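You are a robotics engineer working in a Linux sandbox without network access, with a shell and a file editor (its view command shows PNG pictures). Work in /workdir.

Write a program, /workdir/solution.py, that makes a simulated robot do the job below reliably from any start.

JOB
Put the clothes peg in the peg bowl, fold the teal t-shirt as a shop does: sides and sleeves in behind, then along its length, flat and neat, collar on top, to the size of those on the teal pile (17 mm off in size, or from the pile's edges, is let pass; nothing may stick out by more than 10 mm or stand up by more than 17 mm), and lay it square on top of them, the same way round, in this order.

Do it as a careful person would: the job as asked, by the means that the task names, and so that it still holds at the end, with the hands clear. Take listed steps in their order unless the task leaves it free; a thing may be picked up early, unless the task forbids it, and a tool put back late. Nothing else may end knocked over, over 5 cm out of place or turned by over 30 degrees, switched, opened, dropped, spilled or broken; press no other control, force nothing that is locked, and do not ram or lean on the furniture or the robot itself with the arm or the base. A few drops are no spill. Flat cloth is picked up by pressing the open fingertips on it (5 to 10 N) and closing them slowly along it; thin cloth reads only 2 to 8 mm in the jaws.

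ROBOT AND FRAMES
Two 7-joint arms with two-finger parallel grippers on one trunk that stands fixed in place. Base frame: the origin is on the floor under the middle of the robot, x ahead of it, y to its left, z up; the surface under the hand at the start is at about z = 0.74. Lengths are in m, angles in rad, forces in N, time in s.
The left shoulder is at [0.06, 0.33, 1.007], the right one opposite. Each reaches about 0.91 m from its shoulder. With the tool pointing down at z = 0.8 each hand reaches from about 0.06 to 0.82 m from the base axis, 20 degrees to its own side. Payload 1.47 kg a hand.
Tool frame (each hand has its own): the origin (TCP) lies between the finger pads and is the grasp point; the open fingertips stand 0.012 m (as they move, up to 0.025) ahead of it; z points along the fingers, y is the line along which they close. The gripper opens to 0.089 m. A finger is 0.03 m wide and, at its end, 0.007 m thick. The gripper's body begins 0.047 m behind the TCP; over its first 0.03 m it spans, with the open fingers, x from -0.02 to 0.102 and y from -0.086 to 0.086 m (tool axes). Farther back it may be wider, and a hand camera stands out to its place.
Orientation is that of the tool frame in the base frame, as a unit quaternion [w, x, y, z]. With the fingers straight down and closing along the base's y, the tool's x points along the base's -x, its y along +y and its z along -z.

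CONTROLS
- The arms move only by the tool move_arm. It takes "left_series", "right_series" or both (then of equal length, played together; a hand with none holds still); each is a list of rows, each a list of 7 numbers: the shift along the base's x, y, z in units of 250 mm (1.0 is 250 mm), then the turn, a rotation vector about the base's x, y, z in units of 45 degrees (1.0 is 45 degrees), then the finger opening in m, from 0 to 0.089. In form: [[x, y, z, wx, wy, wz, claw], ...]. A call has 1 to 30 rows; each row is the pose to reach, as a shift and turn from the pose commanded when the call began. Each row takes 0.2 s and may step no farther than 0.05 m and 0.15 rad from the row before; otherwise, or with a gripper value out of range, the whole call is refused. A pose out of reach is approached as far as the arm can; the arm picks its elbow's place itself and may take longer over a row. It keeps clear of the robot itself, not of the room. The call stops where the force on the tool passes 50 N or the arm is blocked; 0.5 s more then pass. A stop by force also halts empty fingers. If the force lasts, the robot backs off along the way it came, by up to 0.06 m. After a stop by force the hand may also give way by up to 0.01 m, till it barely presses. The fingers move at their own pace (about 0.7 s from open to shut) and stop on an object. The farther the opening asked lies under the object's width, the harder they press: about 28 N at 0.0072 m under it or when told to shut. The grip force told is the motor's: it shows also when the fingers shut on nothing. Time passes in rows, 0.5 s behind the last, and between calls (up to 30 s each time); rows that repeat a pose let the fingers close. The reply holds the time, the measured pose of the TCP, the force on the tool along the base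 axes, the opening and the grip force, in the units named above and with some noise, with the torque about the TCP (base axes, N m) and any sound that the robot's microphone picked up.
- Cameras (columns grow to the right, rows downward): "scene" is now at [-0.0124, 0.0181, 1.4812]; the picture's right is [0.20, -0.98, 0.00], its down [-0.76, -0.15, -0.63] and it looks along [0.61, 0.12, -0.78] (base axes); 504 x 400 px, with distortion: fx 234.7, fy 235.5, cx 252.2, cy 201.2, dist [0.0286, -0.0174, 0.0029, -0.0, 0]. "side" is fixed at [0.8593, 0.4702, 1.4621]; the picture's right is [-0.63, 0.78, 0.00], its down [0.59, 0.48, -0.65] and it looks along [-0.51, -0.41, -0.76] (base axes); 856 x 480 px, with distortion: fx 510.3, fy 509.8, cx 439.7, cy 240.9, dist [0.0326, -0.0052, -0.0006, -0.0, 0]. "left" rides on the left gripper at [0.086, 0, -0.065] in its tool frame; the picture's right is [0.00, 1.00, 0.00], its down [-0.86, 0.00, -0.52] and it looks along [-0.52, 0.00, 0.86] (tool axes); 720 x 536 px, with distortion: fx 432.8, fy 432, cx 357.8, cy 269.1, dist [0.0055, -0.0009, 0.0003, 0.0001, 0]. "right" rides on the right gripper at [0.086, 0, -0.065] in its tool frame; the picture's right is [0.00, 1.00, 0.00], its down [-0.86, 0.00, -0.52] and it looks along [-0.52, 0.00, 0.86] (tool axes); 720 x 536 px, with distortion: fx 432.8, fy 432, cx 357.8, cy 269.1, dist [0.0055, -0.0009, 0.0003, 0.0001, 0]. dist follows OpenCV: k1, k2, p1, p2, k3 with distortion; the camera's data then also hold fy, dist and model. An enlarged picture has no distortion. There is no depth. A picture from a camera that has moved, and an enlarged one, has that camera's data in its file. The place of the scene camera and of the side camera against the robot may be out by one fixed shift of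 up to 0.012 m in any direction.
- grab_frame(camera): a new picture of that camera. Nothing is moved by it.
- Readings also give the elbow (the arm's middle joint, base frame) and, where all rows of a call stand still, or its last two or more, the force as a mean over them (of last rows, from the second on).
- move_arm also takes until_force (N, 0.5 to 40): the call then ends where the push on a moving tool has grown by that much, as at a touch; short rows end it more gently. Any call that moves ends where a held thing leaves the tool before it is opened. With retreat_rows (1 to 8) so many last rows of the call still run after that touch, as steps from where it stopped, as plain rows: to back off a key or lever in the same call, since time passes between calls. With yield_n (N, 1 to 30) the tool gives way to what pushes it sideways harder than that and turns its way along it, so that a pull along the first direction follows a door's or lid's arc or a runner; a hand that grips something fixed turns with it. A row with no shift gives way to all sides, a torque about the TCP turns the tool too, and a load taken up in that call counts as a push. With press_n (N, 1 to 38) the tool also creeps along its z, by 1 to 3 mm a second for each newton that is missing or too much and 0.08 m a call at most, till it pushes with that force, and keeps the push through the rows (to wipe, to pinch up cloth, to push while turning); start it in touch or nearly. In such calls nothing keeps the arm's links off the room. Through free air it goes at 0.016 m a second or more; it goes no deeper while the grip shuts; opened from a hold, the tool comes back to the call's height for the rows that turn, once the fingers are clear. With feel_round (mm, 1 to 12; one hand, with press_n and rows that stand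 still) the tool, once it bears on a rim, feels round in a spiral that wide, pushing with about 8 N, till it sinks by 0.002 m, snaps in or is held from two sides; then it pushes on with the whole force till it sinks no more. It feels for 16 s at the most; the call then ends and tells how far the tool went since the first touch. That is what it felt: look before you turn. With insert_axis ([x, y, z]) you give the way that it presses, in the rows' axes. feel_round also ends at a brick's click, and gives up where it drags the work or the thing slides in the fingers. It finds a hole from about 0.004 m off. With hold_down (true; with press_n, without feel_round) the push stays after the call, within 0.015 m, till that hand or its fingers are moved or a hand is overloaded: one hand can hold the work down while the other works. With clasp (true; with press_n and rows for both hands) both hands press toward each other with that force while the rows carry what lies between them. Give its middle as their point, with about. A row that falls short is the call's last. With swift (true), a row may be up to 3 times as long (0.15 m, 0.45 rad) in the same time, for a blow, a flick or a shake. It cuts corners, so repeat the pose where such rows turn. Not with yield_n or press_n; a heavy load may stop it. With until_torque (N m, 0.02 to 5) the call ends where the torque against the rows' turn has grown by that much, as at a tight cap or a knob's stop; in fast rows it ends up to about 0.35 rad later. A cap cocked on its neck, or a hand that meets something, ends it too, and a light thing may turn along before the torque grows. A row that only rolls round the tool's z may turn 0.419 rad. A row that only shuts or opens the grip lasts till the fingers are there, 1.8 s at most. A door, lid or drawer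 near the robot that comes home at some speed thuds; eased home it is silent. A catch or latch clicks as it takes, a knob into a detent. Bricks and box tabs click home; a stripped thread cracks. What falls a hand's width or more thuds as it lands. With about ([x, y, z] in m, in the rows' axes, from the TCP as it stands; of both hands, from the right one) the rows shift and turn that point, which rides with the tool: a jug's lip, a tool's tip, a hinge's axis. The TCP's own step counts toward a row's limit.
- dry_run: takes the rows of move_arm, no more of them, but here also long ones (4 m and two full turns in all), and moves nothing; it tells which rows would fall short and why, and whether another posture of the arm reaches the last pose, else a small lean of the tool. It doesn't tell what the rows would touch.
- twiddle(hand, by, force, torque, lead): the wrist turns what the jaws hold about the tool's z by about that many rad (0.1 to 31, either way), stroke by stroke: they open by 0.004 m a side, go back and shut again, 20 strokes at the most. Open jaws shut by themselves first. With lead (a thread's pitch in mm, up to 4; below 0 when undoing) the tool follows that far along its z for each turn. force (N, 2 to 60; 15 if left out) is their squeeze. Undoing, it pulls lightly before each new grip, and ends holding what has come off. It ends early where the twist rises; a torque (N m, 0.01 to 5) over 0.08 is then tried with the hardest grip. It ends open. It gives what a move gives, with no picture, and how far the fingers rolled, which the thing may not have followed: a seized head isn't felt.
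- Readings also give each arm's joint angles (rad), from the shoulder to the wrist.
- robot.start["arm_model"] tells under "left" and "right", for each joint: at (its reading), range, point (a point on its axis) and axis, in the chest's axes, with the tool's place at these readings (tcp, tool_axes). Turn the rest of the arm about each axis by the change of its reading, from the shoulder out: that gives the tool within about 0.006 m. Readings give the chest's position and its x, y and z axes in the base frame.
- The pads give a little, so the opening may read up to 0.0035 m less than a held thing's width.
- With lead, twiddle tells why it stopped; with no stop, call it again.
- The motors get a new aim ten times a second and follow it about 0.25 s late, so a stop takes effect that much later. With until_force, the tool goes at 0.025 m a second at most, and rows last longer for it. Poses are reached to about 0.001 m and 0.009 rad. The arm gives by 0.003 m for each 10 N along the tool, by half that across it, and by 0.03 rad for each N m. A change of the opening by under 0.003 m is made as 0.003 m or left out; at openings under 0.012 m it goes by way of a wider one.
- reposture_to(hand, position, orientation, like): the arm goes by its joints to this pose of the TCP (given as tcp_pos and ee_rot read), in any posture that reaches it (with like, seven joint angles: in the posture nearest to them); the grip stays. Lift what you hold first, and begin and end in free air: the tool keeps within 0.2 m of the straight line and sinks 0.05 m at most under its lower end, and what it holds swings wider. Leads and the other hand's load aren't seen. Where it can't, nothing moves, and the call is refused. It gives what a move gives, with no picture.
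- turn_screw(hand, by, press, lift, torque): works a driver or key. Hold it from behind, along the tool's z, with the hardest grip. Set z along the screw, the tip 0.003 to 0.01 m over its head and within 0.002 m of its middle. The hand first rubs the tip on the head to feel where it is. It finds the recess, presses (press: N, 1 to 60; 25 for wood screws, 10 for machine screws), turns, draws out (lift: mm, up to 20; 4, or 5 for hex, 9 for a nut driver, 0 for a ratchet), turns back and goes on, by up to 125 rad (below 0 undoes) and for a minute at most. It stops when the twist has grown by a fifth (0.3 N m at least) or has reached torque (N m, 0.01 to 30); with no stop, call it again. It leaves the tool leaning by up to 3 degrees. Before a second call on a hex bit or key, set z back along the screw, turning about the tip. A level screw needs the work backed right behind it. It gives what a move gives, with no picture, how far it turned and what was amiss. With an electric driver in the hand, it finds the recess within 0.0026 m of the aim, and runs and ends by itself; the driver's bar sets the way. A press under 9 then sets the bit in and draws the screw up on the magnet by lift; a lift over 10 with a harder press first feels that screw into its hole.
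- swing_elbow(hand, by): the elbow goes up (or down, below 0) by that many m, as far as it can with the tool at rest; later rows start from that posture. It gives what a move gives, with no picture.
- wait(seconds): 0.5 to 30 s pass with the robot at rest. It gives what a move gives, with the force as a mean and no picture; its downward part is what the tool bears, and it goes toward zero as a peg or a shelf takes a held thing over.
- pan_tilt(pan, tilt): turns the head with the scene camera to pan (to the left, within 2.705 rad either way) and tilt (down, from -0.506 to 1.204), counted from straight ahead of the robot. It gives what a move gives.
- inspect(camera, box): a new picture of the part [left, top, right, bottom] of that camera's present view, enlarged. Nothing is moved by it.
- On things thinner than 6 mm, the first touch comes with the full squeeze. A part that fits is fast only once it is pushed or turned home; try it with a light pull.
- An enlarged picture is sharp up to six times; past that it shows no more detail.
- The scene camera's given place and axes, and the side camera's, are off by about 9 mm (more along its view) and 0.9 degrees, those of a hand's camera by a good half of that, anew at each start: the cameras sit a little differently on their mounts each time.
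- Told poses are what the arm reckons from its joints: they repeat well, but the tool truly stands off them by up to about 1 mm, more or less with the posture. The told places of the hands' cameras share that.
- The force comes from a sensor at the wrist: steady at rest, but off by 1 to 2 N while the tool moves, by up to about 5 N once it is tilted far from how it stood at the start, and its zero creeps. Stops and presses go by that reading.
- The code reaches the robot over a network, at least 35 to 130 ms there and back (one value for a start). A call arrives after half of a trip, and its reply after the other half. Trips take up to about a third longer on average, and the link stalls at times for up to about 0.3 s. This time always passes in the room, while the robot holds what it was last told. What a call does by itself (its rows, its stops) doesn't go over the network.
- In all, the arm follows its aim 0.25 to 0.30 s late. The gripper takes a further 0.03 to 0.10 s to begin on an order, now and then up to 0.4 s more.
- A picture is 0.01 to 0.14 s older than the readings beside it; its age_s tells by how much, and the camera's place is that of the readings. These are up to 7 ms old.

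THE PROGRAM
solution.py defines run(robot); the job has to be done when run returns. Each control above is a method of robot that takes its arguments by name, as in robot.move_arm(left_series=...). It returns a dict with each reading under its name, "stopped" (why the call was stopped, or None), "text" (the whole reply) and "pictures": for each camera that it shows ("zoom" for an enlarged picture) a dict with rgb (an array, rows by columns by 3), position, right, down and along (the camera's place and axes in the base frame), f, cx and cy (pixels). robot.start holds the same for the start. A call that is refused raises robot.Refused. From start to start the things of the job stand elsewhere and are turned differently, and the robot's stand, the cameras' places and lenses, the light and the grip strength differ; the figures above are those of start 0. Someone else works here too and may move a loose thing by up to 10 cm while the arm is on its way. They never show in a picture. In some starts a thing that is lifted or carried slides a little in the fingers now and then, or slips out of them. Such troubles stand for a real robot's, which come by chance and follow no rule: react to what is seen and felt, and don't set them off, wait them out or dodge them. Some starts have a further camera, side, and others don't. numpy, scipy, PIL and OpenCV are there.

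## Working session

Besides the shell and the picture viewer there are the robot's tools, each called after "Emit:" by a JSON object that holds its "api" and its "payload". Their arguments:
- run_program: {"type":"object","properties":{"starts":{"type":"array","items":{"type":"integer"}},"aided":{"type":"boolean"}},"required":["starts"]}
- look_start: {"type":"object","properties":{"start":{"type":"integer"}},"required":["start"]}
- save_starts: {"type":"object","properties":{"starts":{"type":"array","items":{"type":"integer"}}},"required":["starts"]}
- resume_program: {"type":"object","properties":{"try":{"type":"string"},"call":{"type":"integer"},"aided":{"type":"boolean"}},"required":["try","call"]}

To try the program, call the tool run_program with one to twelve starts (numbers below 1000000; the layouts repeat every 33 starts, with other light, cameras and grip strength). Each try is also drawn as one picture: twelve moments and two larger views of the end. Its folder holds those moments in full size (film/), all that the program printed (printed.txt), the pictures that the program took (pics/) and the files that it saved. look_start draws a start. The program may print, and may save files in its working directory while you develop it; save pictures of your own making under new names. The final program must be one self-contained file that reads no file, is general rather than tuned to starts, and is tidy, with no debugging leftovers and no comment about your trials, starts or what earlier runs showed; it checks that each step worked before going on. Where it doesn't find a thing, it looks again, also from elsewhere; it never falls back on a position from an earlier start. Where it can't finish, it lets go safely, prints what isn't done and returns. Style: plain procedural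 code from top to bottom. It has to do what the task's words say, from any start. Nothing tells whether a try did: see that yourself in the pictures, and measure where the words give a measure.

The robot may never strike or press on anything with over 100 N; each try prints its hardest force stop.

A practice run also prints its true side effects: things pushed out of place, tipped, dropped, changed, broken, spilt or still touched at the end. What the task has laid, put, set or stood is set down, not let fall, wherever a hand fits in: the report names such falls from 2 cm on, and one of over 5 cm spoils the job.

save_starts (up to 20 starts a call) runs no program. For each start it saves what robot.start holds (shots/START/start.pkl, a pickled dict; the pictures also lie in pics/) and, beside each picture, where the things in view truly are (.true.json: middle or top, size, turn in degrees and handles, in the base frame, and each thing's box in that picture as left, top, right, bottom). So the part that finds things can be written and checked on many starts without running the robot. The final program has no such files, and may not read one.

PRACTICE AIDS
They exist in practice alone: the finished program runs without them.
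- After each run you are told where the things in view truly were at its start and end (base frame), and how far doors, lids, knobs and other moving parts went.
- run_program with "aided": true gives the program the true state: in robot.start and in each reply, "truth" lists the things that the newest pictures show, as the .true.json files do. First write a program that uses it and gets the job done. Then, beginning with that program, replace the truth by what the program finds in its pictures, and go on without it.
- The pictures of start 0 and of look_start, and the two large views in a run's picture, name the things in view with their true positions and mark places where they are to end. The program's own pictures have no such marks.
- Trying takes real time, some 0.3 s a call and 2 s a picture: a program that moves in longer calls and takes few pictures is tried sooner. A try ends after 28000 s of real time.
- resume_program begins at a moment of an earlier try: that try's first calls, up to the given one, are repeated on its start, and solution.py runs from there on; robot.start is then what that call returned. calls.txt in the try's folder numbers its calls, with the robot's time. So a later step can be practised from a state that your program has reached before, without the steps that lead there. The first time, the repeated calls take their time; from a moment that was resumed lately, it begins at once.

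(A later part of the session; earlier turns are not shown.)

```bash
cd /workdir; cat src/e_peg.py src/f_unfold.py
```

```text
# ---------------------------------------------------------------- survey

def head_views():
    """Turn the head to one view of the table after another."""
    pan, tilt = ME.robot.start["head pan, tilt"]
    for turn, nod in ((0, 0), (-0.35, 0), (0.35, 0), (0, 0.2)):
        command("pan_tilt", pan=float(pan + turn), tilt=float(min(tilt + nod, 1.2)))
        yield


def head_survey():
    """The table and roughly where the things on it are, as the head camera shows them."""
    for _ in head_views():
        view = picture("scene")
        low, high = (plan_view(view, (0.7, 0.2), 1.2, 0.004, height) for height in (0.0, 0.04))
        table = find_table(low)
        bowl, patch = (None, None) if table is None else (find_bowl(high, table), find_print(high, table))
        if bowl is not None and patch is not None:
            return table, bowl, patch.mean(0)
    raise Unfinished("the table with the bowl and the pile was not found")


def calibrate(hand, spot):
    """Work out how the hand's camera sits from pictures of one spot, and return these corrected."""
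    spot = spot + (SHOULDER[hand][:2] - spot) * max(0, 1 - 0.58 / distance(hand, spot))
    frame, views = np.array([*spot, bearing(hand, spot)]), []
    stands = (((0, 0.07), -65, 0.40), ((-0.13, 0), 0, 0.52), ((0, -0.07), 65, 0.40), ((0.04, 0), 0, 0.32),
              ((-0.05, 0.1), -30, 0.45), ((-0.05, -0.1), 30, 0.45))
    for offset, yaw, height in stands:
        views.append(look(hand, to_world(frame, offset), frame[2] + yaw, height))
        error = mount_error(views) if len(views) >= 4 else None
        if error is not None:
            ME.mount[hand] = error
            break
    return [remounted(hand, view.told, ME.mount.get(hand, np.zeros(6))) for view in views]


def true_front(table, views):
    """The table, moved so that its front edge lies where the hand cameras show it."""
    points = []
    for view in views:
        chart = plan_view(view, view.place[:2], 0.5, 0.003)
        wood = opened(chart.wood, 4)
        edge = wood & grown(opened(chart.seen & ~chart.wood & (chart.green < 0.3), 6), 2)
        local = to_frame(table.frame, chart.xy[edge])
        points.append(local[np.abs(local[:, 0] + table.size[0] / 2) < 0.05])
    along, across = np.vstack(points).T
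    if len(along) < 100:
        return table
    offset, slope = least_squares(lambda line: np.append(line[0] + line[1] * across - along, 0.1 * line[1]),
                                  [np.median(along), 0], loss="cauchy", f_scale=0.003).x
    front = np.array([*to_world(table.frame, [offset, 0]), table.frame[2] - np.degrees(slope)])
    return box([*to_world(front, [table.size[0] / 2, 0]), front[2]], table.size)


def nearer_hand(*points):
    return min(HANDS, key=lambda hand: max(max(distance(hand, p), 1.0 - distance(hand, p) * 1.2) for p in points))


def square_up(outline, heading):
    """The box round an oblong outline, turned to lie along its two long sides."""
    area = smallest_box(outline, heading)
    local = to_frame(area.frame, outline)
    sides = [local[(np.abs(local[:, 0]) < 0.33 * area.size[0]) & (side * local[:, 1] > 0)] for side in (1, -1)]
    frame = area.frame + [0, 0, np.degrees(np.mean([np.polyfit(*side.T, 1)[0] for side in sides]))]
    local = to_frame(frame, outline)
    return box([*to_world(frame, (local.max(0) + local.min(0)) / 2), frame[2]], np.ptp(local, axis=0))


def measure_pile(near):
    """The top shirt of the pile as a box, headed from its print toward its collar."""
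    for attempt in range(5):
        hand = nearer_hand(near)
        clear_way(hand)
        view = look(hand, near, None, 0.40 + 0.02 * attempt)
        chart = plan_view(view, near, 0.35, 0.001, PILE_HEIGHT - 0.008)
        patch = find_print(chart, box([*near, 0], [0.5, 0.5]))
        if patch is None:
            near = head_survey()[2]
            continue
        spot = patch.mean(0)
        axis = np.linalg.eigh(np.cov(patch.T))[1][:, 1]
        guess = max((box([*(spot + 0.072 * way), heading_of(way)], [0.22, 0.18]) for way in (axis, -axis)),
                    key=lambda area: chart.teal[outside(area, chart.xy) < 0].mean())
        cloth = opened(closed(chart.teal | chart.white, 2) & (outside(guess, chart.xy) < 0.016), 7)
        pile = square_up(border(chart, blobs(cloth, chart.cell, 0)[0]), guess.frame[2])
        if length(pile.frame[:2] - near) < 0.035 and chart.seen[outside(pile, chart.xy) < 0.004].all():
            return pile
        near = pile.frame[:2]
    raise Unfinished("the pile could not be measured")


def survey():
    for hand in HANDS:
        park(hand)
    table, ME.bowl, patch = head_survey()
    views = calibrate("right", (patch + ME.bowl) / 2)
    park("right")
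    views += calibrate("left", patch + [0, 0.12])
    park("left")
    ME.table = true_front(table, views)
    ME.pile = measure_pile(patch + 0.07 * toward(table.frame[2]))


# ---------------------------------------------------------------- the peg

def clear_way(hand):
    """Park the other hand unless it stands parked."""
    if length(tip_of(other(hand))[:2] - parking(other(hand))) > 0.03:
        park(other(hand))


def spot_bowl(hand):
    """Look at the bowl from above, note its place, and tell whether the peg lies in it."""
    for _ in range(3):
        view = look(hand, ME.bowl - 0.03 * toward(bearing(hand, ME.bowl)), None, 0.38)
        middle = find_bowl(plan_view(view, ME.bowl, 0.25, 0.0015, BOWL_HEIGHT), ME.table)
        if middle is not None:
            ME.bowl = middle
            chart = plan_view(view, middle, 0.06, 0.001, 0.012)
            inside = length(chart.xy - middle) < 0.044
            wooden = inside & (chart.blue < np.percentile(chart.blue[inside], 70) - 0.3)
            return bool(blobs(closed(wooden, 3), chart.cell, 0.0003))
        park(hand)
        ME.bowl = head_survey()[1]
    raise Unfinished("the bowl was not found")


def spot_peg(misses):
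    """Where the peg lies: from the head camera, or from the hands' cameras once that has misled or shows none."""
    for hand in HANDS:
        clear_way(hand)
    peg = None
    if len(misses) % 2 == 0:
        peg = find_peg(plan_view(picture("scene"), ME.table.frame[:2], 0.85, 0.003, 0.006), ME.table, ME.bowl, misses)
    for hand, spot in (("right", (0.42, -0.05)), ("left", (0.42, 0.3)), ("right", (0.5, -0.45)), ("left", (0.5, 0.65))):
        if peg is None:
            clear_way(hand)
            peg = find_peg(plan_view(look(hand, np.array(spot)), spot, 0.45, 0.002, 0.006), ME.table, ME.bowl, misses)
    return peg


def pick_peg(hand, peg, misses):
    """Take the peg across its middle, looking at it once more from close above."""
    for _ in range(4):
        spot = peg.frame[:2]
        turn = leaned(hand, at(spot, 0.003), down(easy_yaw(hand, spot, peg.frame[2])))
        travel(hand, at(spot, 0.13), turn)
        peg = find_peg(plan_view(picture(hand), spot, 0.16, 0.001, 0.008), ME.table, ME.bowl)
        if peg is None:
            misses.append(spot)
            return False
        if length(peg.frame[:2] - spot) < 0.03:
            break
    spot = peg.frame[:2]
    turn = leaned(hand, at(spot, 0.003), down(easy_yaw(hand, spot, peg.frame[2])))
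    move({hand: [pose(at(spot, 0.08), turn, 0.036), pose(at(spot, 0.03))]})
    move({hand: [pose(at(spot, 0.0035))]}, step=0.015, until_force=6)
    if tip_of(hand)[2] < TABLE_Z + 0.008:
        move({hand: [pose(claw=0.0)]})
    move({hand: [pose(at(spot, 0.085))]})
    return ME.claw[hand] == 0 and 0.008 < jaws(hand) < 0.024


def set_in_bowl(hand):
    """Carry the held peg over the bowl, lower it till it touches and let go."""
    for _ in range(3):
        spot = ME.bowl
        turn = leaned(hand, at(spot, 0.005), down(bearing(hand, spot)))
        move({hand: [pose(at(spot, 0.085), turn)]})
        middle = find_bowl(plan_view(picture(hand), spot, 0.2, 0.0015, BOWL_HEIGHT), ME.table)
        ME.bowl = middle if middle is not None else head_survey()[1]
        if length(ME.bowl - spot) < 0.02:
            break
    if jaws(hand) > 0.008:
        move({hand: [pose(at(ME.bowl, 0.085)), pose(at(ME.bowl, 0.055))]})
        move({hand: [pose(at(ME.bowl, 0.003))]}, step=0.02, until_force=3)
        move({hand: [pose(claw=0.028)]})
        move({hand: [pose(at(ME.bowl, 0.13))]})


def stow_peg():
    misses = []
    for _ in range(8):
        peg = spot_peg(misses)
        misses = [] if peg is None else misses
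        hand = nearer_hand(ME.bowl, ME.bowl if peg is None else peg.frame[:2])
        clear_way(hand)
        if spot_bowl(hand):
            return
        if peg is not None and pick_peg(hand, peg, misses):
            set_in_bowl(hand)
            if spot_bowl(hand):
                return
        if ME.claw[hand] < OPEN:
            move({hand: [pose(claw=OPEN)]})
        park(hand)
    raise Unfinished("the peg is not in the bowl")


# ---------------------------------------------------------------- spreading the shirt

def find_shirt():
    """Look for the shirt, on the table and else on the pile, and map it from above."""
    for _ in range(3):
        middle = rough_shirt()
        if middle is None:
            take_off_pile()
            continue
        shirt = see_shirt("left" if distance("left", middle) < 0.8 else nearer_hand(middle), middle)
        if shirt is not None:
            return shirt
    raise Unfinished("the shirt was not found")


def shows_print(shirt, hem):
    chest = outside(box([*to_world(hem, [0.22, 0]), hem[2]], [0.2, 0.2]), shirt.xy) < 0
    return opened(shirt.white & chest & ~grown(~shirt.cloth, 6), 2).sum() * shirt.cell ** 2 > 0.001


def take_tips(tips, inwards, **grip):
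    """Pinch a tip of the shirt with each hand; gives their yaws, counted from the way in which the pair faces."""
    order = sorted(HANDS, key=lambda hand: -tips[hand][0])
    clear_way(order[0])
    for hand in order:
        pinch_firmly(hand, tips[hand], inwards[hand], **grip)
    return {hand: yaw_of(hand) - heading_of(tips["left"] - tips["right"]) + 90 for hand in HANDS}


def pull_taut(frame, spans, turns, hang):
    """Draw the hands apart till the cloth between them pulls; gives the span at which it just does."""
    pulls = []
    for span in spans:
        move(pair_ways(frame, span, hang, turns))
        pulls.append((force_on("right") - force_on("left"))[:2] @ toward(frame[2] + 90))
        if pulls[-1] > np.median(pulls[:-1] or pulls) + 1.3:
            return span - 0.005
    return spans[-1]


def lay_down(place, spans, depth, yaws):
    """Hang the shirt from both hands, lay it toward the robot and let go, the hands either side of a place."""
    hang, turns = [(0.6 * depth, depth + 0.05, 20)], {hand: down(place[2] + yaws[hand]) for hand in HANDS}
    move({hand: [reaching(hand, tip_of(hand), 0.2, turn_of(hand))] for hand in HANDS})
    carry_pair(place, spans[0], [(0.5 * depth, 0.8 * depth, 10)] + hang, turns, 0.042)
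    span = pull_taut(place, spans, turns, hang)
    move(pair_ways(place, span, [(depth - 0.01, depth + 0.03, 30)], turns), step=0.03)
    command("wait", seconds=0.6)
    path = [(depth - 0.025, depth - 0.01, 30), (0.8 * depth, 0.82 * depth, 30),
            (0.49 * depth, 0.47 * depth, 30), (0.10, 0.08, 35), (0.04, 0.025, 35), (0, 0.008, 35)]
    carry_pair(place, span, path, turns, 0.035)
    let_go({hand: place[2] + 140 * SIDE[hand] for hand in HANDS})


def lay_place(footprint, half, depth, pinches, headings):
    """At what cost and where to lay the shirt down, given the places at which the hands are to pinch it next."""
    reaches = [(hand, along, SIDE[hand] * half, easy) for hand in HANDS for along, easy in ((0, 0.68), (depth, 0.83))]
    return best_place(footprint, reaches + [(*point, 0.68 + 0.05 * (depth > 0.4)) for point in pinches], headings)


def flat_place(step=4):
    sleeves = [(along, side * across, 0) for side in (1, -1) for along, across in ((0.33, 0.235), (0.24, 0.2), (0.39, 0.2))]
    pinches = [(hand, 0.33, 0.1 * SIDE[hand]) for hand in HANDS]
    return lay_place(oblong(-0.01, 0.44, 0.16, 0.018) + sleeves, 0.145, 0.45, pinches, np.arange(-36, 37, step))


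def ends_place(step=10):
    cloth = oblong(0.03, 0.31, 0.165, 0.025) + oblong(0.27, 0.31, 0.165, 0.06) + oblong(0.045, 0.12, 0.25, 0.04)
    return lay_place(cloth, 0.22, 0.32, [(hand, 0.3, 0.15 * SIDE[hand]) for hand in HANDS], np.arange(-50, 51, step))


def trail(hand, side):
    """Lift the cloth that a hand holds and trail it along the table toward one side; gives that lane."""
    ahead = HANDS[side < 0]
    reaches = [(other(ahead), 0, 0, 0.6), (hand, 0, 0, 0.72), (hand, 0.48, 0, 0.7), (ahead, 0.48, 0, 0.6)]
    _, lane = best_place(oblong(-0.02, 0.4, 0.09, 0.03) + oblong(0.4, 0.5, 0.03, 0.05), reaches, side * np.arange(45, 136, 15))
    tip = tip_of(hand)
    middle = (tip[:2] + to_world(lane, [0.1, 0])) / 2
    move({hand: [reaching(hand, spot, max(height, tip[2] - TABLE_Z), down(yaw_of(hand))) for spot, height in
                 ((tip, 0.1), (middle, 0.35), (middle, 0.55), (to_world(lane, [-0.03, 0]), 0.56))]})
    need_hold(hand)
    move({hand: [reaching(hand, to_world(lane, [along, 0]), height)
                 for along, height in ((-0.01, 0.5), (0.1, 0.39), (0.3, 0.18), (0.43, 0.05), (0.48, 0.012))]}, step=0.035)
    let_go({hand: lane[2]})
    return lane


def string_out(shirt, heading):
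    """Take the shirt by the tip that lies toward a heading, and trail it to the right."""
    tip = extreme(shirt.outline[leeway(shirt.outline) > min(0.02, np.median(leeway(shirt.outline)))], heading)
    hand = "left" if distance("left", tip) < 0.84 else nearer_hand(tip)
    clear_way(hand)
    pinch_firmly(hand, tip, inward_at(shirt, tip), 0.022, height=0.012)
    return trail(hand, -1)


def lay_by_ends(shirt, tips):
    """Lay the shirt down by two far ends; where these are its sleeves, its hem comes to lie free at the far side."""
    yaws = take_tips(tips, {hand: inward_at(shirt, tips[hand], 0.035) for hand in HANDS}, height=0.01)
    place = ends_place()[1]
    lay_down(place, np.arange(0.36, 0.53, 0.015), 0.32, yaws)
    return place


def lay_by_hem(hem, corners, place):
    slants = {hand: wrap(heading_of(corners[other(hand)] - corners[hand]) - hem[2]) / 2 for hand in HANDS}
    yaws = take_tips(corners, {hand: hem[2] + slants[hand] for hand in HANDS}, bite=0.016)
    lay_down(place, np.arange(0.255, 0.315, 0.01), 0.45, yaws)


def uncrossed(first, second):
    """Two tips shared out to the hands, or None where the arms would not reach them side by side."""
    tips = dict(zip(HANDS, sorted((first, second), key=lambda tip: -tip[1])))
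    handy = abs(heading_of(tips["left"] - tips["right"]) - 90) < 68
    return tips if handy and all(distance(hand, tips[hand]) < 0.87 for hand in HANDS) else None


def farthest_tips(shirt, laid):
    """Of a shirt that was laid by its ends: the tip that hung lowest, and the end that is farther from it."""
    deep = extreme(shirt.outline, laid[2])
    return deep, max((extreme(shirt.outline, laid[2] + 110 * side) for side in (1, -1)), key=lambda end: length(end - deep))


def spread_shirt():
    """Work on the shirt till it lies flat on its face, hem toward the robot; gives its map and frame.

    The heap is strung out, laid by its two ends till the hem lies free, and then laid by the hem.
    """
    step, laid, repeats, heaps = None, None, 0, 0
    for _ in range(ROUNDS):
        shirt, last, tips = find_shirt(), step, None
        if last != "hem":
            if room_cost() > 5:
                shift_pile(room_cost, shirt.outline)
            place = flat_place()[1]
        hem = find_hem(shirt, place[2] if last == "hem" else laid[2] + 180) if last in ("hem", "ends") else None
        spread = last == "hem" and hem is not None
        face_up = spread and shows_print(shirt, hem)
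        frame = true_axis(shirt, hem) if spread else None
        note("spread", last, repeats, face_up, None if frame is None else np.array([unevenness(shirt, frame) * 10, wrinkles(shirt, frame)]))
        if last == "string":
            step, tips = "ends", uncrossed(extreme(shirt.outline, laid[2]), extreme(shirt.outline, laid[2] + 180))
        elif spread and not face_up and unevenness(shirt, frame) < 0.002 and wrinkles(shirt, frame) < 0.026 + 0.01 * repeats:
            return shirt, frame
        elif hem is not None and not face_up:
            step, tips = "hem", uncrossed(hem_corner(shirt, hem, 1), hem_corner(shirt, hem, -1))
        elif last == "ends":
            step, tips = "ends", uncrossed(*farthest_tips(shirt, laid))
        repeats = repeats + 1 if step == last else 1
        try:
            if tips is None or repeats > 3:
                heaps = 0 if spread else heaps + 1
                heading = hem[2] + (75 if face_up else -75) if spread else -40 + 137 * max(heaps - 2, 0)
                step, laid = "string", string_out(shirt, heading)
            elif step == "ends":
                laid = lay_by_ends(shirt, tips)
            else:
                lay_by_hem(hem, tips, place)
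        except Slipped:
            laid = set_down()
            step = None if laid is None else "string"
    raise Unfinished("the shirt could not be spread flat")


def set_down():
    """After a slip, trail what a hand still holds toward its own side; gives that lane, if any."""
    keeper = next((hand for hand in HANDS if holds(hand)), None)
    for hand in HANDS:
        if hand != keeper:
            let_go({hand: 90 * SIDE[hand]}, 0.05)
            park(hand)
    try:
        return None if keeper is None else trail(keeper, SIDE[keeper])
    except Slipped:
        return set_down()
```

```bash
cd /workdir; cat src/g_fold.py src/h_pile.py src/i_job.py
```

```text
# ---------------------------------------------------------------- folding

def fold_over(frame, side, edge, goal):
    """Pinch an edge of the cloth, carry it over in an arc and set it down at a goal; both are given in the frame."""
    edge, goal = to_world(frame, [edge, goal])
    way = frame[2] - 90 * side
    spots = edge + np.arange(0, 0.061, 0.004)[:, None] * toward(way)
    spot = spots[np.minimum(clearance(spots), 0.018).argmax()]
    hand = nearer_hand(spot, goal)
    clear_way(hand)
    pinch_firmly(hand, spot, way, 0.02, 0.0014)
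    start, turn = tip_of(hand)[:2], down(yaw_of(hand))
    goal = goal - toward(way) * np.clip((start - edge) @ toward(way) - 0.017, -0.01, 0.06)
    arc = [reaching(hand, start + (goal - start) * (part + (1 - np.cos(np.pi * part)) / 2) / 2,
                    0.45 * length(goal - start) * np.sin(np.pi * part) + 0.022 * part, swing(way, -35 * part) * turn)
           for part in np.arange(1, 7) / 6]
    move({hand: arc}, step=0.03)
    let_go({hand: way}, 0.026)


def see_in_frame(frame):
    """The shirt's outline in a frame of its own, from the hand that gets over it best."""
    middle = to_world(frame, [0.22, 0])
    hand = nearer_hand(middle)
    clear_way(hand)
    shirt = see_shirt(hand, middle, None, 0.5, 0.008)
    if shirt is None:
        raise Slipped
    return to_frame(frame, shirt.outline)


def fold_side(frame, flat, side, widen):
    """Fold one side in by the corner of its hem, and then by its sleeve; gives the outline that is left."""
    hem = flat[side * flat[:, 1] > 0.11, 0].min()
    corner = np.array([hem + 0.014, side * edge_at(flat, side, hem + 0.03)])
    fold_over(frame, side, corner, [hem + 0.006, side * (2 * (HEM_HALF_WIDTH + widen[0]) + 0.022) - corner[1]])
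    spread = np.clip((edge_at(flat, side, 0.31, 0.03) - 0.2) / 0.03, 0, 1)
    tip = extreme(flat[(flat[:, 0] > 0.28) & (flat[:, 0] < 0.33 - 0.015 * spread)], 90 * side)
    outline, neck = see_in_frame(frame), [0.43, 0.05 * side]
    sleeve = outline[(outline[:, 0] > 0.15) & (side * outline[:, 1] > 0.08)]
    moved = sleeve[np.argmin(np.abs(length(sleeve - neck) - length(tip - neck)) + 0.15 * length(sleeve - tip))]
    slack = 0.013 + 0.014 * spread
    fold_over(frame, side, moved, [tip[0] + 0.008 * spread, side * (2 * (HALF_WIDTH + widen[1]) + slack) - tip[1]])
    outline = see_in_frame(frame)
    note("side", side, tip, widen, np.array([edge_at(outline, side, along) for along in (0.04, 0.1, 0.17, 0.24, 0.31, 0.38)]))
    return outline


def measure(expected, thickness=0.012):
    """The folded shirt on the table as a box, headed away from the letters that show at a packet's fold."""
    hand = nearer_hand(expected.frame[:2])
    clear_way(hand)
    shirt = see_shirt(hand, expected.frame[:2], None, 0.28 + expected.size[0] / 2, thickness)
    if shirt is None:
        raise Slipped
    letters = shirt.xy[shirt.white & ~grown(~shirt.cloth, 5)]
    packed = expected.size[0] < 0.3 and len(letters) * shirt.cell ** 2 > 0.0004
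    found = square_up(shirt.outline, heading_of(shirt.points.mean(0) - letters.mean(0)) if packed else expected.frame[2])
    found.frame[2] = expected.frame[2] + wrap(found.frame[2] - expected.frame[2])
    found.fill = len(shirt.points) * shirt.cell ** 2 / found.size.prod()
    found.outline = shirt.outline
    note("box", found.frame, found.size, found.fill)
    return found


def slide(folded, goal):
    """Rest the open fingers on the middle of the folded shirt, and shift and turn it to a frame."""
    start = folded.frame
    hand = nearer_hand(start[:2], goal[:2])
    clear_way(hand)
    angle = 1.06 * (goal[2] - start[2])
    yaw = (easy_yaw(hand, goal, goal[2] + 90) if folded.size[0] > 0.3 else bearing(hand, goal)) - angle / 2
    turn = leaned(hand, at(max(start, goal, key=lambda frame: distance(hand, frame)), 0.02), down(yaw))
    travel(hand, at(start, 0.13), turn)
    move({hand: [pose(at(start, 0.05), turn, 0.085)]})
    move({hand: [pose(at(start, -0.01))]}, step=0.01, until_force=2.5)
    tip = at(goal, tip_of(hand)[2] - TABLE_Z)
    move({hand: [pose(tip)] + [pose(tip, leaned(hand, tip, down(yaw + angle * part))) for part in (0.5, 1)]}, step=0.012)
    lift_off(hand)


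def lift_off(hand):
    """Raise a hand that has pressed on something; the arm may stop once as the load goes."""
    goal = reaching(hand, tip_of(hand), tip_of(hand)[2] - TABLE_Z + 0.09, turn_of(hand))
    if not move({hand: [goal]}):
        move({hand: [goal]})


def bring_to(folded, goal, slides):
    """Slide the folded shirt to a frame on the table; gives its box there."""
    for _ in range(slides):
        if length(goal[:2] - folded.frame[:2]) < 0.025 and abs(goal[2] - folded.frame[2]) < 12:
            break
        slide(folded, goal)
        folded = measure(box(goal, folded.size), 0.012 if folded.size[0] > 0.3 else 0.018)
    return folded


def side_by_side(heading, across=None):
    """Turns for two hands that work close together: jaws closing along a heading, wrists leaning apart.

    Their cameras face outward, but for a hand that reaches far across and so has to lean low.
    """
    return {hand: down(heading - 90 * SIDE[hand], 28) if hand == across else down(heading + 90 * SIDE[hand], -15)
            for hand in HANDS}


def pinch_both(folded, end, span, turns, **grip):
    """Pinch the folded shirt with both hands, either side of a frame that stands at one of its ends."""
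    clear_way("right")
    local, outward = to_frame(end, folded.outline), np.sign(-to_frame(end, folded.frame)[0])
    for hand in HANDS[::-1]:
        across = SIDE[hand] * span / 2
        along = outward * (edge_at(local[:, ::-1] + [0, 0.1 * outward], outward, across, 0.005) - 0.1)
        pinch_firmly(hand, to_world(end, [along, across]), folded.frame[2], press=7, turn=turns[hand], **grip)


def fold_length(strip):
    """Carry the hem over to the collar with both hands; gives the packet's box, headed toward the collar."""
    half, span = strip.size[0] / 2, 0.084
    reaches = [(hand, along, SIDE[hand] * 0.05, easy) for hand in HANDS for along, easy in ((-half, 0.8), (half - 0.02, 0.89))]
    strip = bring_to(strip, best_place(oblong(-half, half, 0.09, 0.02), reaches, [strip.frame[2]], strip.frame)[1], 1)
    local, half = to_frame(strip.frame, strip.outline), strip.size[0] / 2
    middles = [(edge_at(local, 1, along, 0.02) - edge_at(local, -1, along, 0.02)) / 2 for along in (0.05 - half, half - 0.07)]
    start, finish = to_world(strip.frame, [[-half, middles[0]], [half, middles[1]]])
    hem = np.array([*start, heading_of(finish - start)])
    end = 2 * (strip.size[0] - TOP_LENGTH) - 0.03
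    excess = {hand: max(distance(hand, to_world(hem, [[0, 0.05 * SIDE[hand]], [end, 0.05 * SIDE[hand]]])) - [0.72, 0.76])
              for hand in HANDS}
    turns = side_by_side(hem[2], max(HANDS, key=excess.get) if max(excess.values()) > 0 else None)
    pinch_both(strip, hem, span, turns, bite=0.028, least=0.0022, width=0.05, height=0.012)
    arc = [(0.02 + (end - 0.02) * (part + (1 - np.cos(np.pi * part)) / 2) / 2,
            0.275 * end * np.sin(np.pi * part) + 0.035 * part, -20 * part) for part in np.arange(1, 9) / 8]
    carry_pair(hem, span, arc, turns)
    let_go({hand: hem[2] for hand in HANDS}, 0.035)
    return measure(box([*to_world(hem, [0.75 * strip.size[0], 0]), hem[2]], [0.22, 0.18]), 0.018)


def fold_sides(shirt, frame):
    """Fold the side with the less spread sleeve in first; the other side makes up for what its width is off."""
    flat = to_frame(frame, shirt.outline)
    first = min((1, -1), key=lambda side: edge_at(flat, side, 0.31, 0.03))
    outline = fold_side(frame, flat, first, np.zeros(2))
    lacks = [HEM_HALF_WIDTH - edge_at(outline, first, 0.06), HALF_WIDTH - edge_at(outline, first, 0.33, 0.04)]
    fold_side(frame, outline, -first, np.clip(lacks, -0.012, 0.012))
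    return measure(box([*to_world(frame, [0.22, 0]), frame[2]], [0.44, 0.18]))


def turn_round(packet):
    """Slide the packet to where both hands reach it, and turn it till its collar points at the robot."""
    ring = [(*(radius * toward(heading)), 0.005) for heading in range(0, 360, 20) for radius in (0.05, 0.15)]
    reaches = [(hand, 0.1, SIDE[hand] * 0.06, 0.64) for hand in HANDS]
    _, place = best_place(ring, reaches, np.arange(-30, 31, 10), packet.frame)
    return bring_to(packet, place + [0, 0, 180 if packet.frame[2] > place[2] else -180], 4)


# ---------------------------------------------------------------- shifting the pile

def pile_edges():
    """Frames in the middle of the pile's left, right, near and far edge, headed outward, and half their lengths."""
    edges = []
    for heading in (90, -90, 180, 0):
        middle = to_world(ME.pile.frame, toward(heading) * ME.pile.size / 2)
        edges.append((np.array([*middle, ME.pile.frame[2] + heading]), ME.pile.size[int(heading % 180 == 0)] / 2))
    return edges


def pile_fits(frame, cloth):
    area = box(frame, ME.pile.size)
    corners = to_world(frame, np.array(list(product((-0.5, 0.5), repeat=2))) * area.size)
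    return (outside(area, ME.bowl) > min(BOWL_RADIUS + 0.02, outside(ME.pile, ME.bowl))
            and np.all(outside(area, cloth) > 0.025) and outside(ME.table, corners).max() < -0.015)


def finger_fits(spot, cloth):
    return (distance(nearer_hand(spot), spot) < 0.84 and length(spot - ME.bowl) > BOWL_RADIUS + 0.04
            and np.all(length(cloth - spot) > 0.035))


def pushed(frame, spot, stroke):
    """Where the pile comes to stand when a finger that sticks to it at a spot makes a stroke."""
    for part in np.arange(4) / 4:
        arm = spot + part * stroke - frame[:2]
        square = np.array([-arm[1], arm[0]])
        angle = square @ stroke / 4 / (0.015 + arm @ arm)
        frame = frame + [*(stroke / 4 - angle * square), np.degrees(angle)]
    return frame


def nudge(spot, heading, stroke):
    """Push the lowest shirt of the pile with the shut fingertips, so that what lies on it rides along."""
    hand = nearer_hand(spot - 0.07 * toward(heading))
    clear_way(hand)
    turn, touch = swing(heading, 15) * down(heading + 180), spot - 0.017 * toward(heading)
    stops = (touch - 0.025 * toward(heading), touch, touch + stroke, touch + stroke - 0.015 * toward(heading))
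    way = [reaching(hand, stop, 0.003, turn, 0.0) for stop in stops]
    for tip, turn, _ in way:
        tip[2] += 0.012 * length(turn.apply(UP)[:2])
    travel(hand, way[0][0] + 0.13 * UP, way[0][1])
    move({hand: [pose(claw=0.0)]})
    if move({hand: way[:1]}, step=0.03):
        move({hand: way[1:]}, step=0.015)
    lift_off(hand)


def push_pile(goal, cloth):
    """Nudge the pile to a frame stroke by stroke, looking at it after each."""
    def miss(frame):
        return length(frame[:2] - goal[:2]) + 0.0015 * abs(wrap(frame[2] - goal[2]))

    for _ in range(14):
        best, chosen = miss(ME.pile.frame) - 0.008, None
        for (edge, half), place, veer, span in product(pile_edges()[:3], np.linspace(-0.7, 0.7, 15), range(-30, 31, 15),
                                                       (0.02, 0.04, 0.07)):
            spot, stroke = to_world(edge, [0, place * half]), -span * toward(edge[2] + veer)
            frame = pushed(ME.pile.frame, spot, stroke)
            if (miss(frame) < best and pile_fits(frame, cloth)
                    and all(finger_fits(stop, cloth) for stop in (spot + 0.04 * toward(edge[2]), spot + stroke))):
                best, chosen = miss(frame), (spot, edge[2] + 180, stroke, frame)
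        if chosen is None:
            return
        nudge(*chosen[:3])
        ME.pile.frame = measure_pile(chosen[3][:2]).frame
        note("pushed", goal, chosen[3], ME.pile.frame)


def can_push(goal, cloth):
    """Whether the pile gets to a frame and back with a finger at its side, clear of the bowl and the cloth."""
    start = ME.pile.frame
    behind = toward(start[2] - 90 * np.sign(to_frame(start, goal)[1])) * (ME.pile.size[1] / 2 + 0.04)
    frames = [start + part * (goal - start) for part in (0, 0.25, 0.5, 0.75, 1)]
    return (all(pile_fits(frame, cloth) for frame in frames[1:]) and finger_fits(start[:2] + behind, cloth)
            and all(finger_fits(frame[:2] + side * behind, NO_CLOTH) for frame in frames for side in (1, -1)))


def shift_pile(cost, cloth):
    """Push the pile sideways if that lowers a cost by more than the trouble; it is put back at the end."""
    start = ME.pile.frame
    goals = [(start, 0), (ME.home, 0.3)] + [
        (start + [*(span * toward(start[2] + 90 * side + veer)), 0], 1 + 2 * span + abs(veer) / 100)
        for side, veer, span in product((1, -1), (-22, 0, 22), np.arange(0.05, 0.5, 0.05))]
    goals = goals[:1] + [(goal, trouble) for goal, trouble in goals[1:] if can_push(goal, cloth)]
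    costs = []
    for ME.pile.frame, trouble in goals:
        costs.append(cost() + trouble)
    ME.pile.frame, goal = start, goals[int(np.argmin(costs))][0]
    note("shift", start, goal, costs[0], min(costs))
    push_pile(goal, cloth)


def room_cost():
    """How cramped the table is for spreading the shirt, with the pile where it stands."""
    return 1.3 * np.log(flat_place(18)[0] + 0.3 * ends_place(25)[0] + reach_cost())


def reach_cost():
    """How hard it is to hold the packet over the pile's far edge with both hands."""
    spans = [distance(hand, to_world(ME.pile.frame, [0.12, 0.062 * SIDE[hand]])) for hand in HANDS]
    return np.exp((max(spans) - 0.92) / 0.025)


# ---------------------------------------------------------------- onto the pile

def lay_on_pile(packet):
    """Lift the packet by its fold with both hands and lay it over, face up, on the pile."""
    span = 0.124
    fold = np.array([*to_world(packet.frame, [-packet.size[0] / 2, 0]), wrap(packet.frame[2] + 180)])
    pinch_both(packet, fold, span, side_by_side(fold[2]), bite=0.03, least=0.0028, width=0.055, height=0.03)
    carry_pair(fold, span, [(-0.03, 0.06, 0), (-0.1, 0.18, 0), (-0.16, 0.31, 0)], side_by_side(fold[2]))
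    near = np.array([*to_world(ME.pile.frame, [0.005 - ME.pile.size[0] / 2, 0]), ME.pile.frame[2]])
    turns = side_by_side(near[2])
    carry_pair(near, span, [(0.228, PILE_HEIGHT + 0.27, 0)], turns)
    command("wait", seconds=0.6)
    path = [(0.228, 0.224, 0), (0.19, 0.19, 10), (0.123, 0.14, 20), (0.065, 0.081, 30), (0.03, 0.035, 35), (0.015, 0.018, 35)]
    carry_pair(near, span, [(along, PILE_HEIGHT + height, tilt) for along, height, tilt in path], turns, 0.025)
    let_go({hand: near[2] + 180 for hand in HANDS}, 0.035)


def pat():
    """Press the shirt on the pile flat with the fingertips, spot by spot."""
    hand = nearer_hand(ME.pile.frame[:2])
    clear_way(hand)
    turn = down(easy_yaw(hand, ME.pile.frame, ME.pile.frame[2]))
    travel(hand, *reaching(hand, ME.pile.frame, PILE_HEIGHT + 0.1, turn)[:2])
    for across, along in product((-0.065, 0.065, 0), (0.06, 0.022, -0.016, -0.054, -0.092)):
        spot = to_world(ME.pile.frame, [along, across])
        high, near, low = (reaching(hand, spot, PILE_HEIGHT + height, turn, 0.03) for height in (0.052, 0.03, 0.005))
        move({hand: [high, near]})
        move({hand: [low]}, step=0.01, until_force=10)
        move({hand: [high]})


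def overhangs():
    """For each edge of the pile, seen from right above it: rows of (how far cloth stands out, place along the edge)."""
    hand, found = nearer_hand(ME.pile.frame[:2]), []
    clear_way(hand)
    for edge, half in pile_edges():
        chart = plan_view(look(hand, to_world(edge, [-0.02, 0]), None, 0.38), ME.pile.frame[:2], 0.22, 0.001, PILE_HEIGHT + 0.01)
        cloth = shirt_in(chart, ME.pile.frame[:2])
        local = to_frame(edge, border(chart, cloth))[:, ::-1]
        places = np.arange(0.02 - half, half, 0.005)
        found.append(np.array([(edge_at(local + [0, 0.05], 1, place, 0.004) - 0.05, place) for place in places]))
    note("over", *(np.array([part[:, 0].max() for part in np.array_split(rows, 5)]) for rows in found))
    return found


def tuck_in(edge, rows):
    """Nudge the cloth back with the shut fingers wherever it stands out over an edge of the pile."""
    hand = nearer_hand(ME.pile.frame[:2])
    turn = down(easy_yaw(hand, edge, edge[2] + 90))
    travel(hand, *reaching(hand, edge, PILE_HEIGHT + 0.1, turn)[:2])
    while len(rows) and rows[:, 0].max() > 0.005:
        out, place = rows[rows[:, 0].argmax()]
        rows = rows[np.abs(rows[:, 1] - place) > 0.027]
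        start = max(out, 0.01) + 0.02
        low = 0.008 if length(to_world(edge, [start, place]) - ME.bowl) < BOWL_RADIUS + 0.025 else -0.01
        way = [(start, 0.06), (start, low), (0.015, low + 0.002), (0.009, 0.006), (-0.002, 0.007), (0.012, 0.009), (0.015, 0.06)]
        move({hand: [reaching(hand, to_world(edge, [along, place]), PILE_HEIGHT + height, turn, 0.0) for along, height in way]},
             step=0.02)


def print_on_pile():
    """Whether the print lies where the pile's shirts have theirs: in the middle, at the near edge."""
    hand = nearer_hand(ME.pile.frame[:2])
    chart = plan_view(look(hand, ME.pile.frame[:2], None, 0.4), ME.pile.frame[:2], 0.22, 0.001, PILE_HEIGHT + 0.02)
    patch = find_print(chart, box(ME.pile.frame, ME.pile.size + 0.06))
    if patch is None:
        return False
    local = to_frame(ME.pile.frame, patch)
    note("print", local.mean(0), local.max(0))
    return abs(local[:, 1].mean()) < 0.025 and -0.055 < local[:, 0].max() < 0.015


def tidy_on_pile():
    """Pat the shirt flat and tuck in what stands out; tells whether it then lies square on the pile."""
    if not print_on_pile():
        return False
    pat()
    found = overhangs()
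    if max(np.median(rows[:, 0]) for rows in found) > 0.015:
        return False
    for _ in range(2):
        untidy = [(edge, rows) for (edge, _), rows in zip(pile_edges()[:3], found) if rows[:, 0].max() > 0.007]
        for edge, rows in untidy:
            tuck_in(edge, rows)
        found = overhangs() if untidy else found
    return max(rows[:, 0].max() for rows in found) <= 0.01


def take_off_pile():
    """Pinch the shirt that lies on the pile and trail it out on the table."""
    hand = nearer_hand(ME.pile.frame[:2])
    clear_way(hand)
    pinch_firmly(hand, to_world(ME.pile.frame, [0.07, 0.07]), ME.pile.frame[2] - 90, height=PILE_HEIGHT + 0.03)
    move({hand: [reaching(hand, tip_of(hand), 0.45, turn_of(hand))]})
    trail(hand, -1)


# ---------------------------------------------------------------- the job

def neat(folded, shortest, longest):
    return shortest < folded.size[0] < longest and 0.158 < folded.size[1] < 0.2 and folded.fill > 0.81


def fold_and_stack(last):
    """One attempt, from the shirt lying anyhow; tells whether it ends neat on the pile. The last one isn't broken off."""
    strip = fold_sides(*spread_shirt())
    if not (last or neat(strip, 0.39, 0.46)):
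        return False
    packet = turn_round(fold_length(strip))
    if not (last or neat(packet, 0.185, 0.235)):
        return False
    ME.pile.frame = measure_pile(ME.pile.frame[:2]).frame
    shift_pile(reach_cost, packet.outline)
    lay_on_pile(packet)
    if tidy_on_pile():
        return True
    if not last:
        take_off_pile()
    return False


def stack_shirt():
    for attempt in range(1, ATTEMPTS + 1):
        try:
            if fold_and_stack(attempt == ATTEMPTS):
                return
        except Slipped:
            set_down()
    raise Unfinished("the shirt does not lie neatly folded on the pile")


def put_pile_back():
    if ME.home is not None:
        push_pile(ME.home, NO_CLOTH)
        if length(ME.pile.frame[:2] - ME.home[:2]) > 0.04 or abs(wrap(ME.pile.frame[2] - ME.home[2])) > 20:
            raise Unfinished("the pile is not back in its place")


def do_job():
    survey()
    stow_peg()
    ME.pile = measure_pile(ME.pile.frame[:2])
    ME.home = ME.pile.frame
    stack_shirt()


def clear_hands():
    if ME.table is not None and any(map(holds, HANDS)):
        set_down()
    for hand in HANDS:
        clear_way(hand)


def run(robot):
    begin(robot)
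    for step in (do_job, clear_hands, put_pile_back, clear_hands):
        try:
            step()
        except (Unfinished, robot.Refused) as reason:
            print("Not done:", reason)
```

```bash
cd /workdir; cat dev/b.sh dev/dbg.py dev/y6.py; cat sm.py; cat fin.py
```

```text
#!/bin/bash
# b.sh exp.py : src/*.py + dbg + experiment -> solution.py
cd /workdir; cat src/*.py dev/dbg.py "$@" > solution.py; python3 -m py_compile solution.py


# ---- DEV
import os, re, builtins, time, pickle
RUN = int(re.findall(r'runs/(\d+)_', os.getcwd())[0]) if 'runs/' in os.getcwd() else 0
START = int(re.findall(r'start(\d+)', os.getcwd())[0]) if 'start' in os.getcwd() else 0
T0 = time.time(); TR = {}
def log(*a):
    if 'runs' not in os.getcwd(): return builtins.print(*a)
    with open('log.txt', 'a') as f: builtins.print(*[np.round(x, 3).tolist() if isinstance(x, np.ndarray) else (round(x, 4) if isinstance(x, float) else x) for x in a], file=f)
def say(tag='', hs=HANDS):
    r = ME.now
    ex = [l[:110] for l in r['text'].split('\n') if not l.startswith(('time', 'left_', 'right_', 'chest', 'head', 'taken')) and 'joints allow' not in l]
    log(f"[{time.time()-T0:.0f}s sim {r['time']:.1f}] {tag}", ' | '.join(f"{h[0]} {np.round(tip_of(h),3).tolist()} F{np.round(force_on(h),1).tolist()} w{jaws(h)}" for h in hs), ex or '')
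def picture(camera):
    r = ME.robot.grab_frame(camera=camera)
    for t in r.get('truth') or []: TR[t['name'] + ('' if t['name'] != 'folded teal t-shirt' or t['centre'][2] > 0.76 else ' low')] = t
    return remounted(camera, r['pictures'][camera], ME.mount.get(camera, np.zeros(6)))
def tshirt(tag=''):
    t = TR.get('teal t-shirt')
    if t: log('   T', tag, t['own_corners'], t['neck'], t['lies_open'], t['top_z'])
    return t
_command = command
def command(name, **a):
    try: r = _command(name, **a)
    except ME.robot.Refused as e:
        log('REFUSED', name, str(e)[:300]); raise
    if name in ('move_arm', 'reposture_to') and ('out of reach' in r['text'] or (r['stopped'] and 'until_force' not in a)): say('!! ' + name+' '+str(r['stopped'])[:60])
    return r
def save(): pickle.dump(dict(table=ME.table,pile=ME.pile,bowl=ME.bowl,mount=ME.mount,wood=ME.wood),open('lay.pkl','wb'))
def mark(tag):
    log(f'MARK {tag} t={ME.now["time"]:.1f} real={time.time()-T0:.0f}', *(f"{h[0]}{np.round(tip_of(h),3).tolist()} w{jaws(h)}" for h in HANDS)); tshirt()
def keep(tag,chart=None):
    pass
_see=see_shirt
NSEE=[0]
def see_shirt(hand,near,*a,**k):
    global LASTV
    c=_see(hand,near,*a,**k); NSEE[0]+=1
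    if c is not None:
        m=(c.points.max(0)+c.points.min(0))/2; r=max(0.2,np.ptp(c.points,axis=0).max()/2+0.04); px=420; res=2*r/px; s=-np.arange(-r,r,res)[:px]
        X,Y=np.meshgrid(m[0]+s,m[1]+s,indexing='ij'); uv=project(LASTV,np.stack([X,Y,np.full_like(X,0.744)],-1)).astype(np.float32)
        im=cv2.remap(LASTV.rgb[...,::-1].copy(),uv,None,cv2.INTER_CUBIC); im=(255*(im/255.)**(1/1.3)).astype(np.uint8)
        f=lambda p:(int(round((m[1]+r-p[1])/res)),int(round((m[0]+r-p[0])/res)))
        for p in c.outline[::6]: im[min(max(f(p)[1],0),px-1),min(max(f(p)[0],0),px-1)]=(0,255,255)
        for x in np.arange(np.ceil((m[0]-r)/.1)*.1,m[0]+r,.1):
            cv2.putText(im,f'{x:.1f}',(0,f((x,0))[1]+4),0,0.4,(0,0,160),1)
            for y in np.arange(np.ceil((m[1]-r)/.1)*.1,m[1]+r,.1): cv2.circle(im,f((x,y)),1,(0,0,255),-1)
        for y in np.arange(np.ceil((m[1]-r)/.1)*.1,m[1]+r,.1): cv2.putText(im,f'{y:.1f}',(f((0,y))[0]-10,px-4),0,0.4,(0,0,160),1)
        t=TR.get('teal t-shirt')
        if t:
            for k,p in enumerate(t['own_corners']+[t['neck']]): cv2.putText(im,'ABbaN'[k],f(p),0,0.45,(255,255,255),1); cv2.circle(im,f(p),1,(255,255,255),-1)
        SEE[:]=[im,f,f'see{NSEE[0]:02d}.jpg']; cv2.imwrite(SEE[2],im)
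    return c
SEE=[]
_look=look
def look(*a,**k):
    global LASTV
    LASTV=_look(*a,**k); return LASTV
_pinch=pinch
def pinch(hand,edge,inward,*a,**k):
    ok=_pinch(hand,edge,inward,*a,**k); log('  pinch',hand[0],np.round(edge,3),round(inward),'->',np.round(tip_of(hand),3),'F',force_on(hand)[2],'w',jaws(hand))
    if SEE: im,f,n=SEE; cv2.arrowedLine(im,f(edge-0.02*toward(inward)),f(edge),(0,200,0) if ok else (0,0,255),1,tipLength=0.4); cv2.imwrite(n,im)
    return ok
def hung(place): pass
def note(*a): log(f'  [{ME.now["time"]:.0f}]',*a)
def traced(name):
    f=globals()[name]
    def g(*a,**k):
        try: r=f(*a,**k)
        except Slipped: log('SLIPPED in',name,*(f"{h[0]}{np.round(tip_of(h),3).tolist()} w{jaws(h)}" for h in HANDS)); raise
        log(f'{name} t={ME.now["time"]:.1f} real={time.time()-T0:.0f}', r if isinstance(r,(float,np.ndarray,bool,np.bool_)) else '')
        return r
    globals()[name]=g
for _n in 'pull_taut trail lay_by_ends lay_by_hem spread_shirt fold_side fold_length turn_round lay_on_pile take_off_pile neat tidy_on_pile print_on_pile'.split(): traced(_n)
def zoom(cam,c,r,h=0.0,name=None):
    v=picture(cam)
    uv=project(v,np.array([[c[0]+a,c[1]+b,TABLE_Z+h] for a in(-r,r) for b in(-r,r)])); H,W=v.rgb.shape[:2]
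    z=ME.robot.inspect(camera=cam,box=[int(max(0,uv[:,0].min())),int(max(0,uv[:,1].min())),int(min(W,uv[:,0].max())),int(min(H,uv[:,1].max()))])
    im=z['pictures']['zoom']['rgb'][...,::-1]; NSEE[0]+=1; cv2.imwrite(f'see{NSEE[0]:02d}.jpg',cv2.resize(im,None,fx=500/im.shape[1],fy=500/im.shape[1],interpolation=cv2.INTER_AREA))

def guarded(f):
    import traceback
    def run(robot):
        try: f(robot)
        except Exception: log('CRASH',' | '.join(l.strip() for l in traceback.format_exc().split(chr(10)) if 'File' in l or l[:1] not in ' T')[-500:].replace('File "/',''))
    return run
def inpile(tag):
    t=TR.get('teal t-shirt'); P=TR.get('folded teal t-shirt'); f=lambda p:np.round(to_frame(ME.pile.frame,np.array(p))*1000).astype(int).tolist()
    log('END',tag,'corners',f(t['corners']),'own',f(t['own_corners']),'neck',f(t['neck']),'top',t['top_z'],'pile',P and (f(P['centre']),P['yaw']))
def scan(tag,area,lift=0.0):
    c=area.frame; h=nearer_hand(c[:2]); clear_way(h); vs=[]
    for off,ht in (((0,0.07),0.32),((0,-0.07),0.32),((-0.07,0),0.32),((0,0),0.38)):
        v=look(h,to_world(c,off),None,ht+lift); vs.append(SimpleNamespace(**{k:getattr(v,k) for k in 'camera rgb lens dist place axes'.split()}))
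    t=TR['teal t-shirt']; log('SCAN',tag,'top',round(1000*(t['top_z']-TABLE_Z-lift)),'own',np.round(to_frame(c,np.array(t['own_corners']))*1000).astype(int).tolist())
    pickle.dump(dict(pile=area,views=vs,lift=lift,truth=t),open(f'end{tag}.pkl','wb')); return h
def finish(tag='a'):
    h=scan(tag,ME.pile,0.042); inpile(tag); park(h)
def restore(robot, run):
    begin(robot)
    for k, v in pickle.load(open(f'/workdir/runs/{run:03d}_start{START}/lay.pkl','rb')).items(): setattr(ME, k, v)
    ME.claw = {h: (0 if jaws(h) < 0.012 else jaws(h)) for h in HANDS}; save()
ATTEMPTS,ROUNDS=3,11
def tpile(tag):
    P=TR.get('folded teal t-shirt'); Q=TR.get('folded teal t-shirt low'); log('PILE',tag,ME.pile.frame,P and (P['centre'],P['yaw']),Q and (Q['centre'],Q['yaw']))
_pp=push_pile
def push_pile(g,c):
    old=ME.pile.frame; _pp(g,c)
    if ME.pile.frame is not old: tpile('pushed')
_sp=spread_shirt
def spread_shirt():
    r=_sp(); tshirt(); return r
_st=stack_shirt
def stack_shirt():
    save(); mark('peg'); tpile('start'); _st()
_ov=overhangs
def overhangs():
    r=_ov(); inpile('ov'); return r
_tidy=tidy_on_pile; NT=[0]
def tidy_on_pile():
    ok=_tidy(); finish('abc'[NT[0]]); NT[0]+=1; log('RESULT',NT[0],ok,'real',round(time.time()-T0))
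    return ok and NT[0]>1 or time.time()-T0>3300
_fs=fold_and_stack
def fold_and_stack(last):
    if time.time()-T0>4200: raise Unfinished('time')
    return _fs(last or time.time()-T0>2700)
print=log
run=guarded(run)
"""sm.py run [starts]: one compact line per start"""
import sys,glob,re
for d in sorted(glob.glob(f'runs/{sys.argv[1]}_start*'),key=lambda d:int(d.split('start')[1])):
    s=d.split('start')[1]
    if len(sys.argv)>2 and s not in sys.argv[2].split(','): continue
    o=[]; last=''
    for l in open(d+'/log.txt'):
        m=re.search(r'\] spread (\w+) (\d+) (\w+) (.*)',l)
        if m:
            t={'None':'-','string':'s','ends':'e','hem':'H'}.get(m[1],m[1])
            if m[4]!='None': u,w=eval(m[4])[:2]; t+=f"({'UP ' if m[3]=='True' else ''}{u*1000:.0f},{w*1000:.0f})"
            o.append(t)
        elif l.startswith('SLIPPED'): o.append('!'+l.split()[2].replace('lay_by_','')[:8])
        elif '] box' in l: v=re.findall(r'[-\d.]+',l.split('box')[1]); last=f'{float(v[3])*1000:.0f}x{float(v[4])*1000:.0f}/{float(v[5])*100:.0f}'
        elif l.startswith('neat'): o.append(' ['+last+(']' if 'True' in l else ' NO]'))
        elif l.startswith('spread_shirt'): o.append(' FLAT@'+re.search(r'real=(\d+)',l)[1])
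        elif l.startswith('RESULT'): o.append(' ='+l.split()[2]+'@'+l.split()[4]+' ')
        elif l.startswith('print_on_pile') and 'False' in l: o.append(' noprint')
        elif l.startswith('PILE pushed'): o.append('P')
        elif l.startswith(('CRASH','Not done')): o.append(' '+l.strip()[-60:])
        elif '!!' in l: o.append('?')
    print(s,''.join(o))
"""fin.py run px cols [tags] [starts]: top view at the end in the pile's frame"""
from off import *
ims=[]; px=int(sys.argv[2]); tags=sys.argv[4] if len(sys.argv)>4 else 'a'
for d in sorted(glob.glob(f'runs/{sys.argv[1]}_start*'),key=lambda d:int(d.split('start')[1])):
  s=d.split('start')[1]
  if len(sys.argv)>5 and s not in sys.argv[5].split(','): continue
  for tag in tags:
    if not os.path.exists(d+f'/end{tag}.pkl'): continue
    E=pickle.load(open(d+f'/end{tag}.pkl','rb')); P=E['pile']; v=E['views'][-1]
    g=np.linspace(0.16,-0.16,px); U,V=np.meshgrid(g,g,indexing='ij')
    uv=project(v,np.dstack([to_world(P.frame,np.stack([U,V],-1)),np.full(U.shape,0.753+E.get('lift',0.042))])).astype(np.float32)
    im=cv2.remap(v.rgb[...,::-1].copy(),uv,None,cv2.INTER_CUBIC); im=np.uint8(255*(im/255.)**(1/1.3))
    f=lambda u,w:(int(round((0.16-w)/0.32*px)),int(round((0.16-u)/0.32*px)))
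    for m,c in((0,(0,255,255)),(0.015,(0,0,255))):
        a,b=0.112+m,0.092+m
        for su in(1,-1):
            for sv in(1,-1): cv2.polylines(im,[np.array([f(su*(a-0.02),sv*b),f(su*a,sv*b),f(su*a,sv*(b-0.02))])],False,c,1)
    cv2.putText(im,s+tag,(3,18),0,0.6,(0,255,255),2); ims.append(im)
c=int(sys.argv[3]); ims+=[ims[0]*0]*(-len(ims)%c)
cv2.imwrite('v/a.png',np.vstack([np.hstack(ims[i:i+c]) for i in range(0,len(ims),c)]))
```

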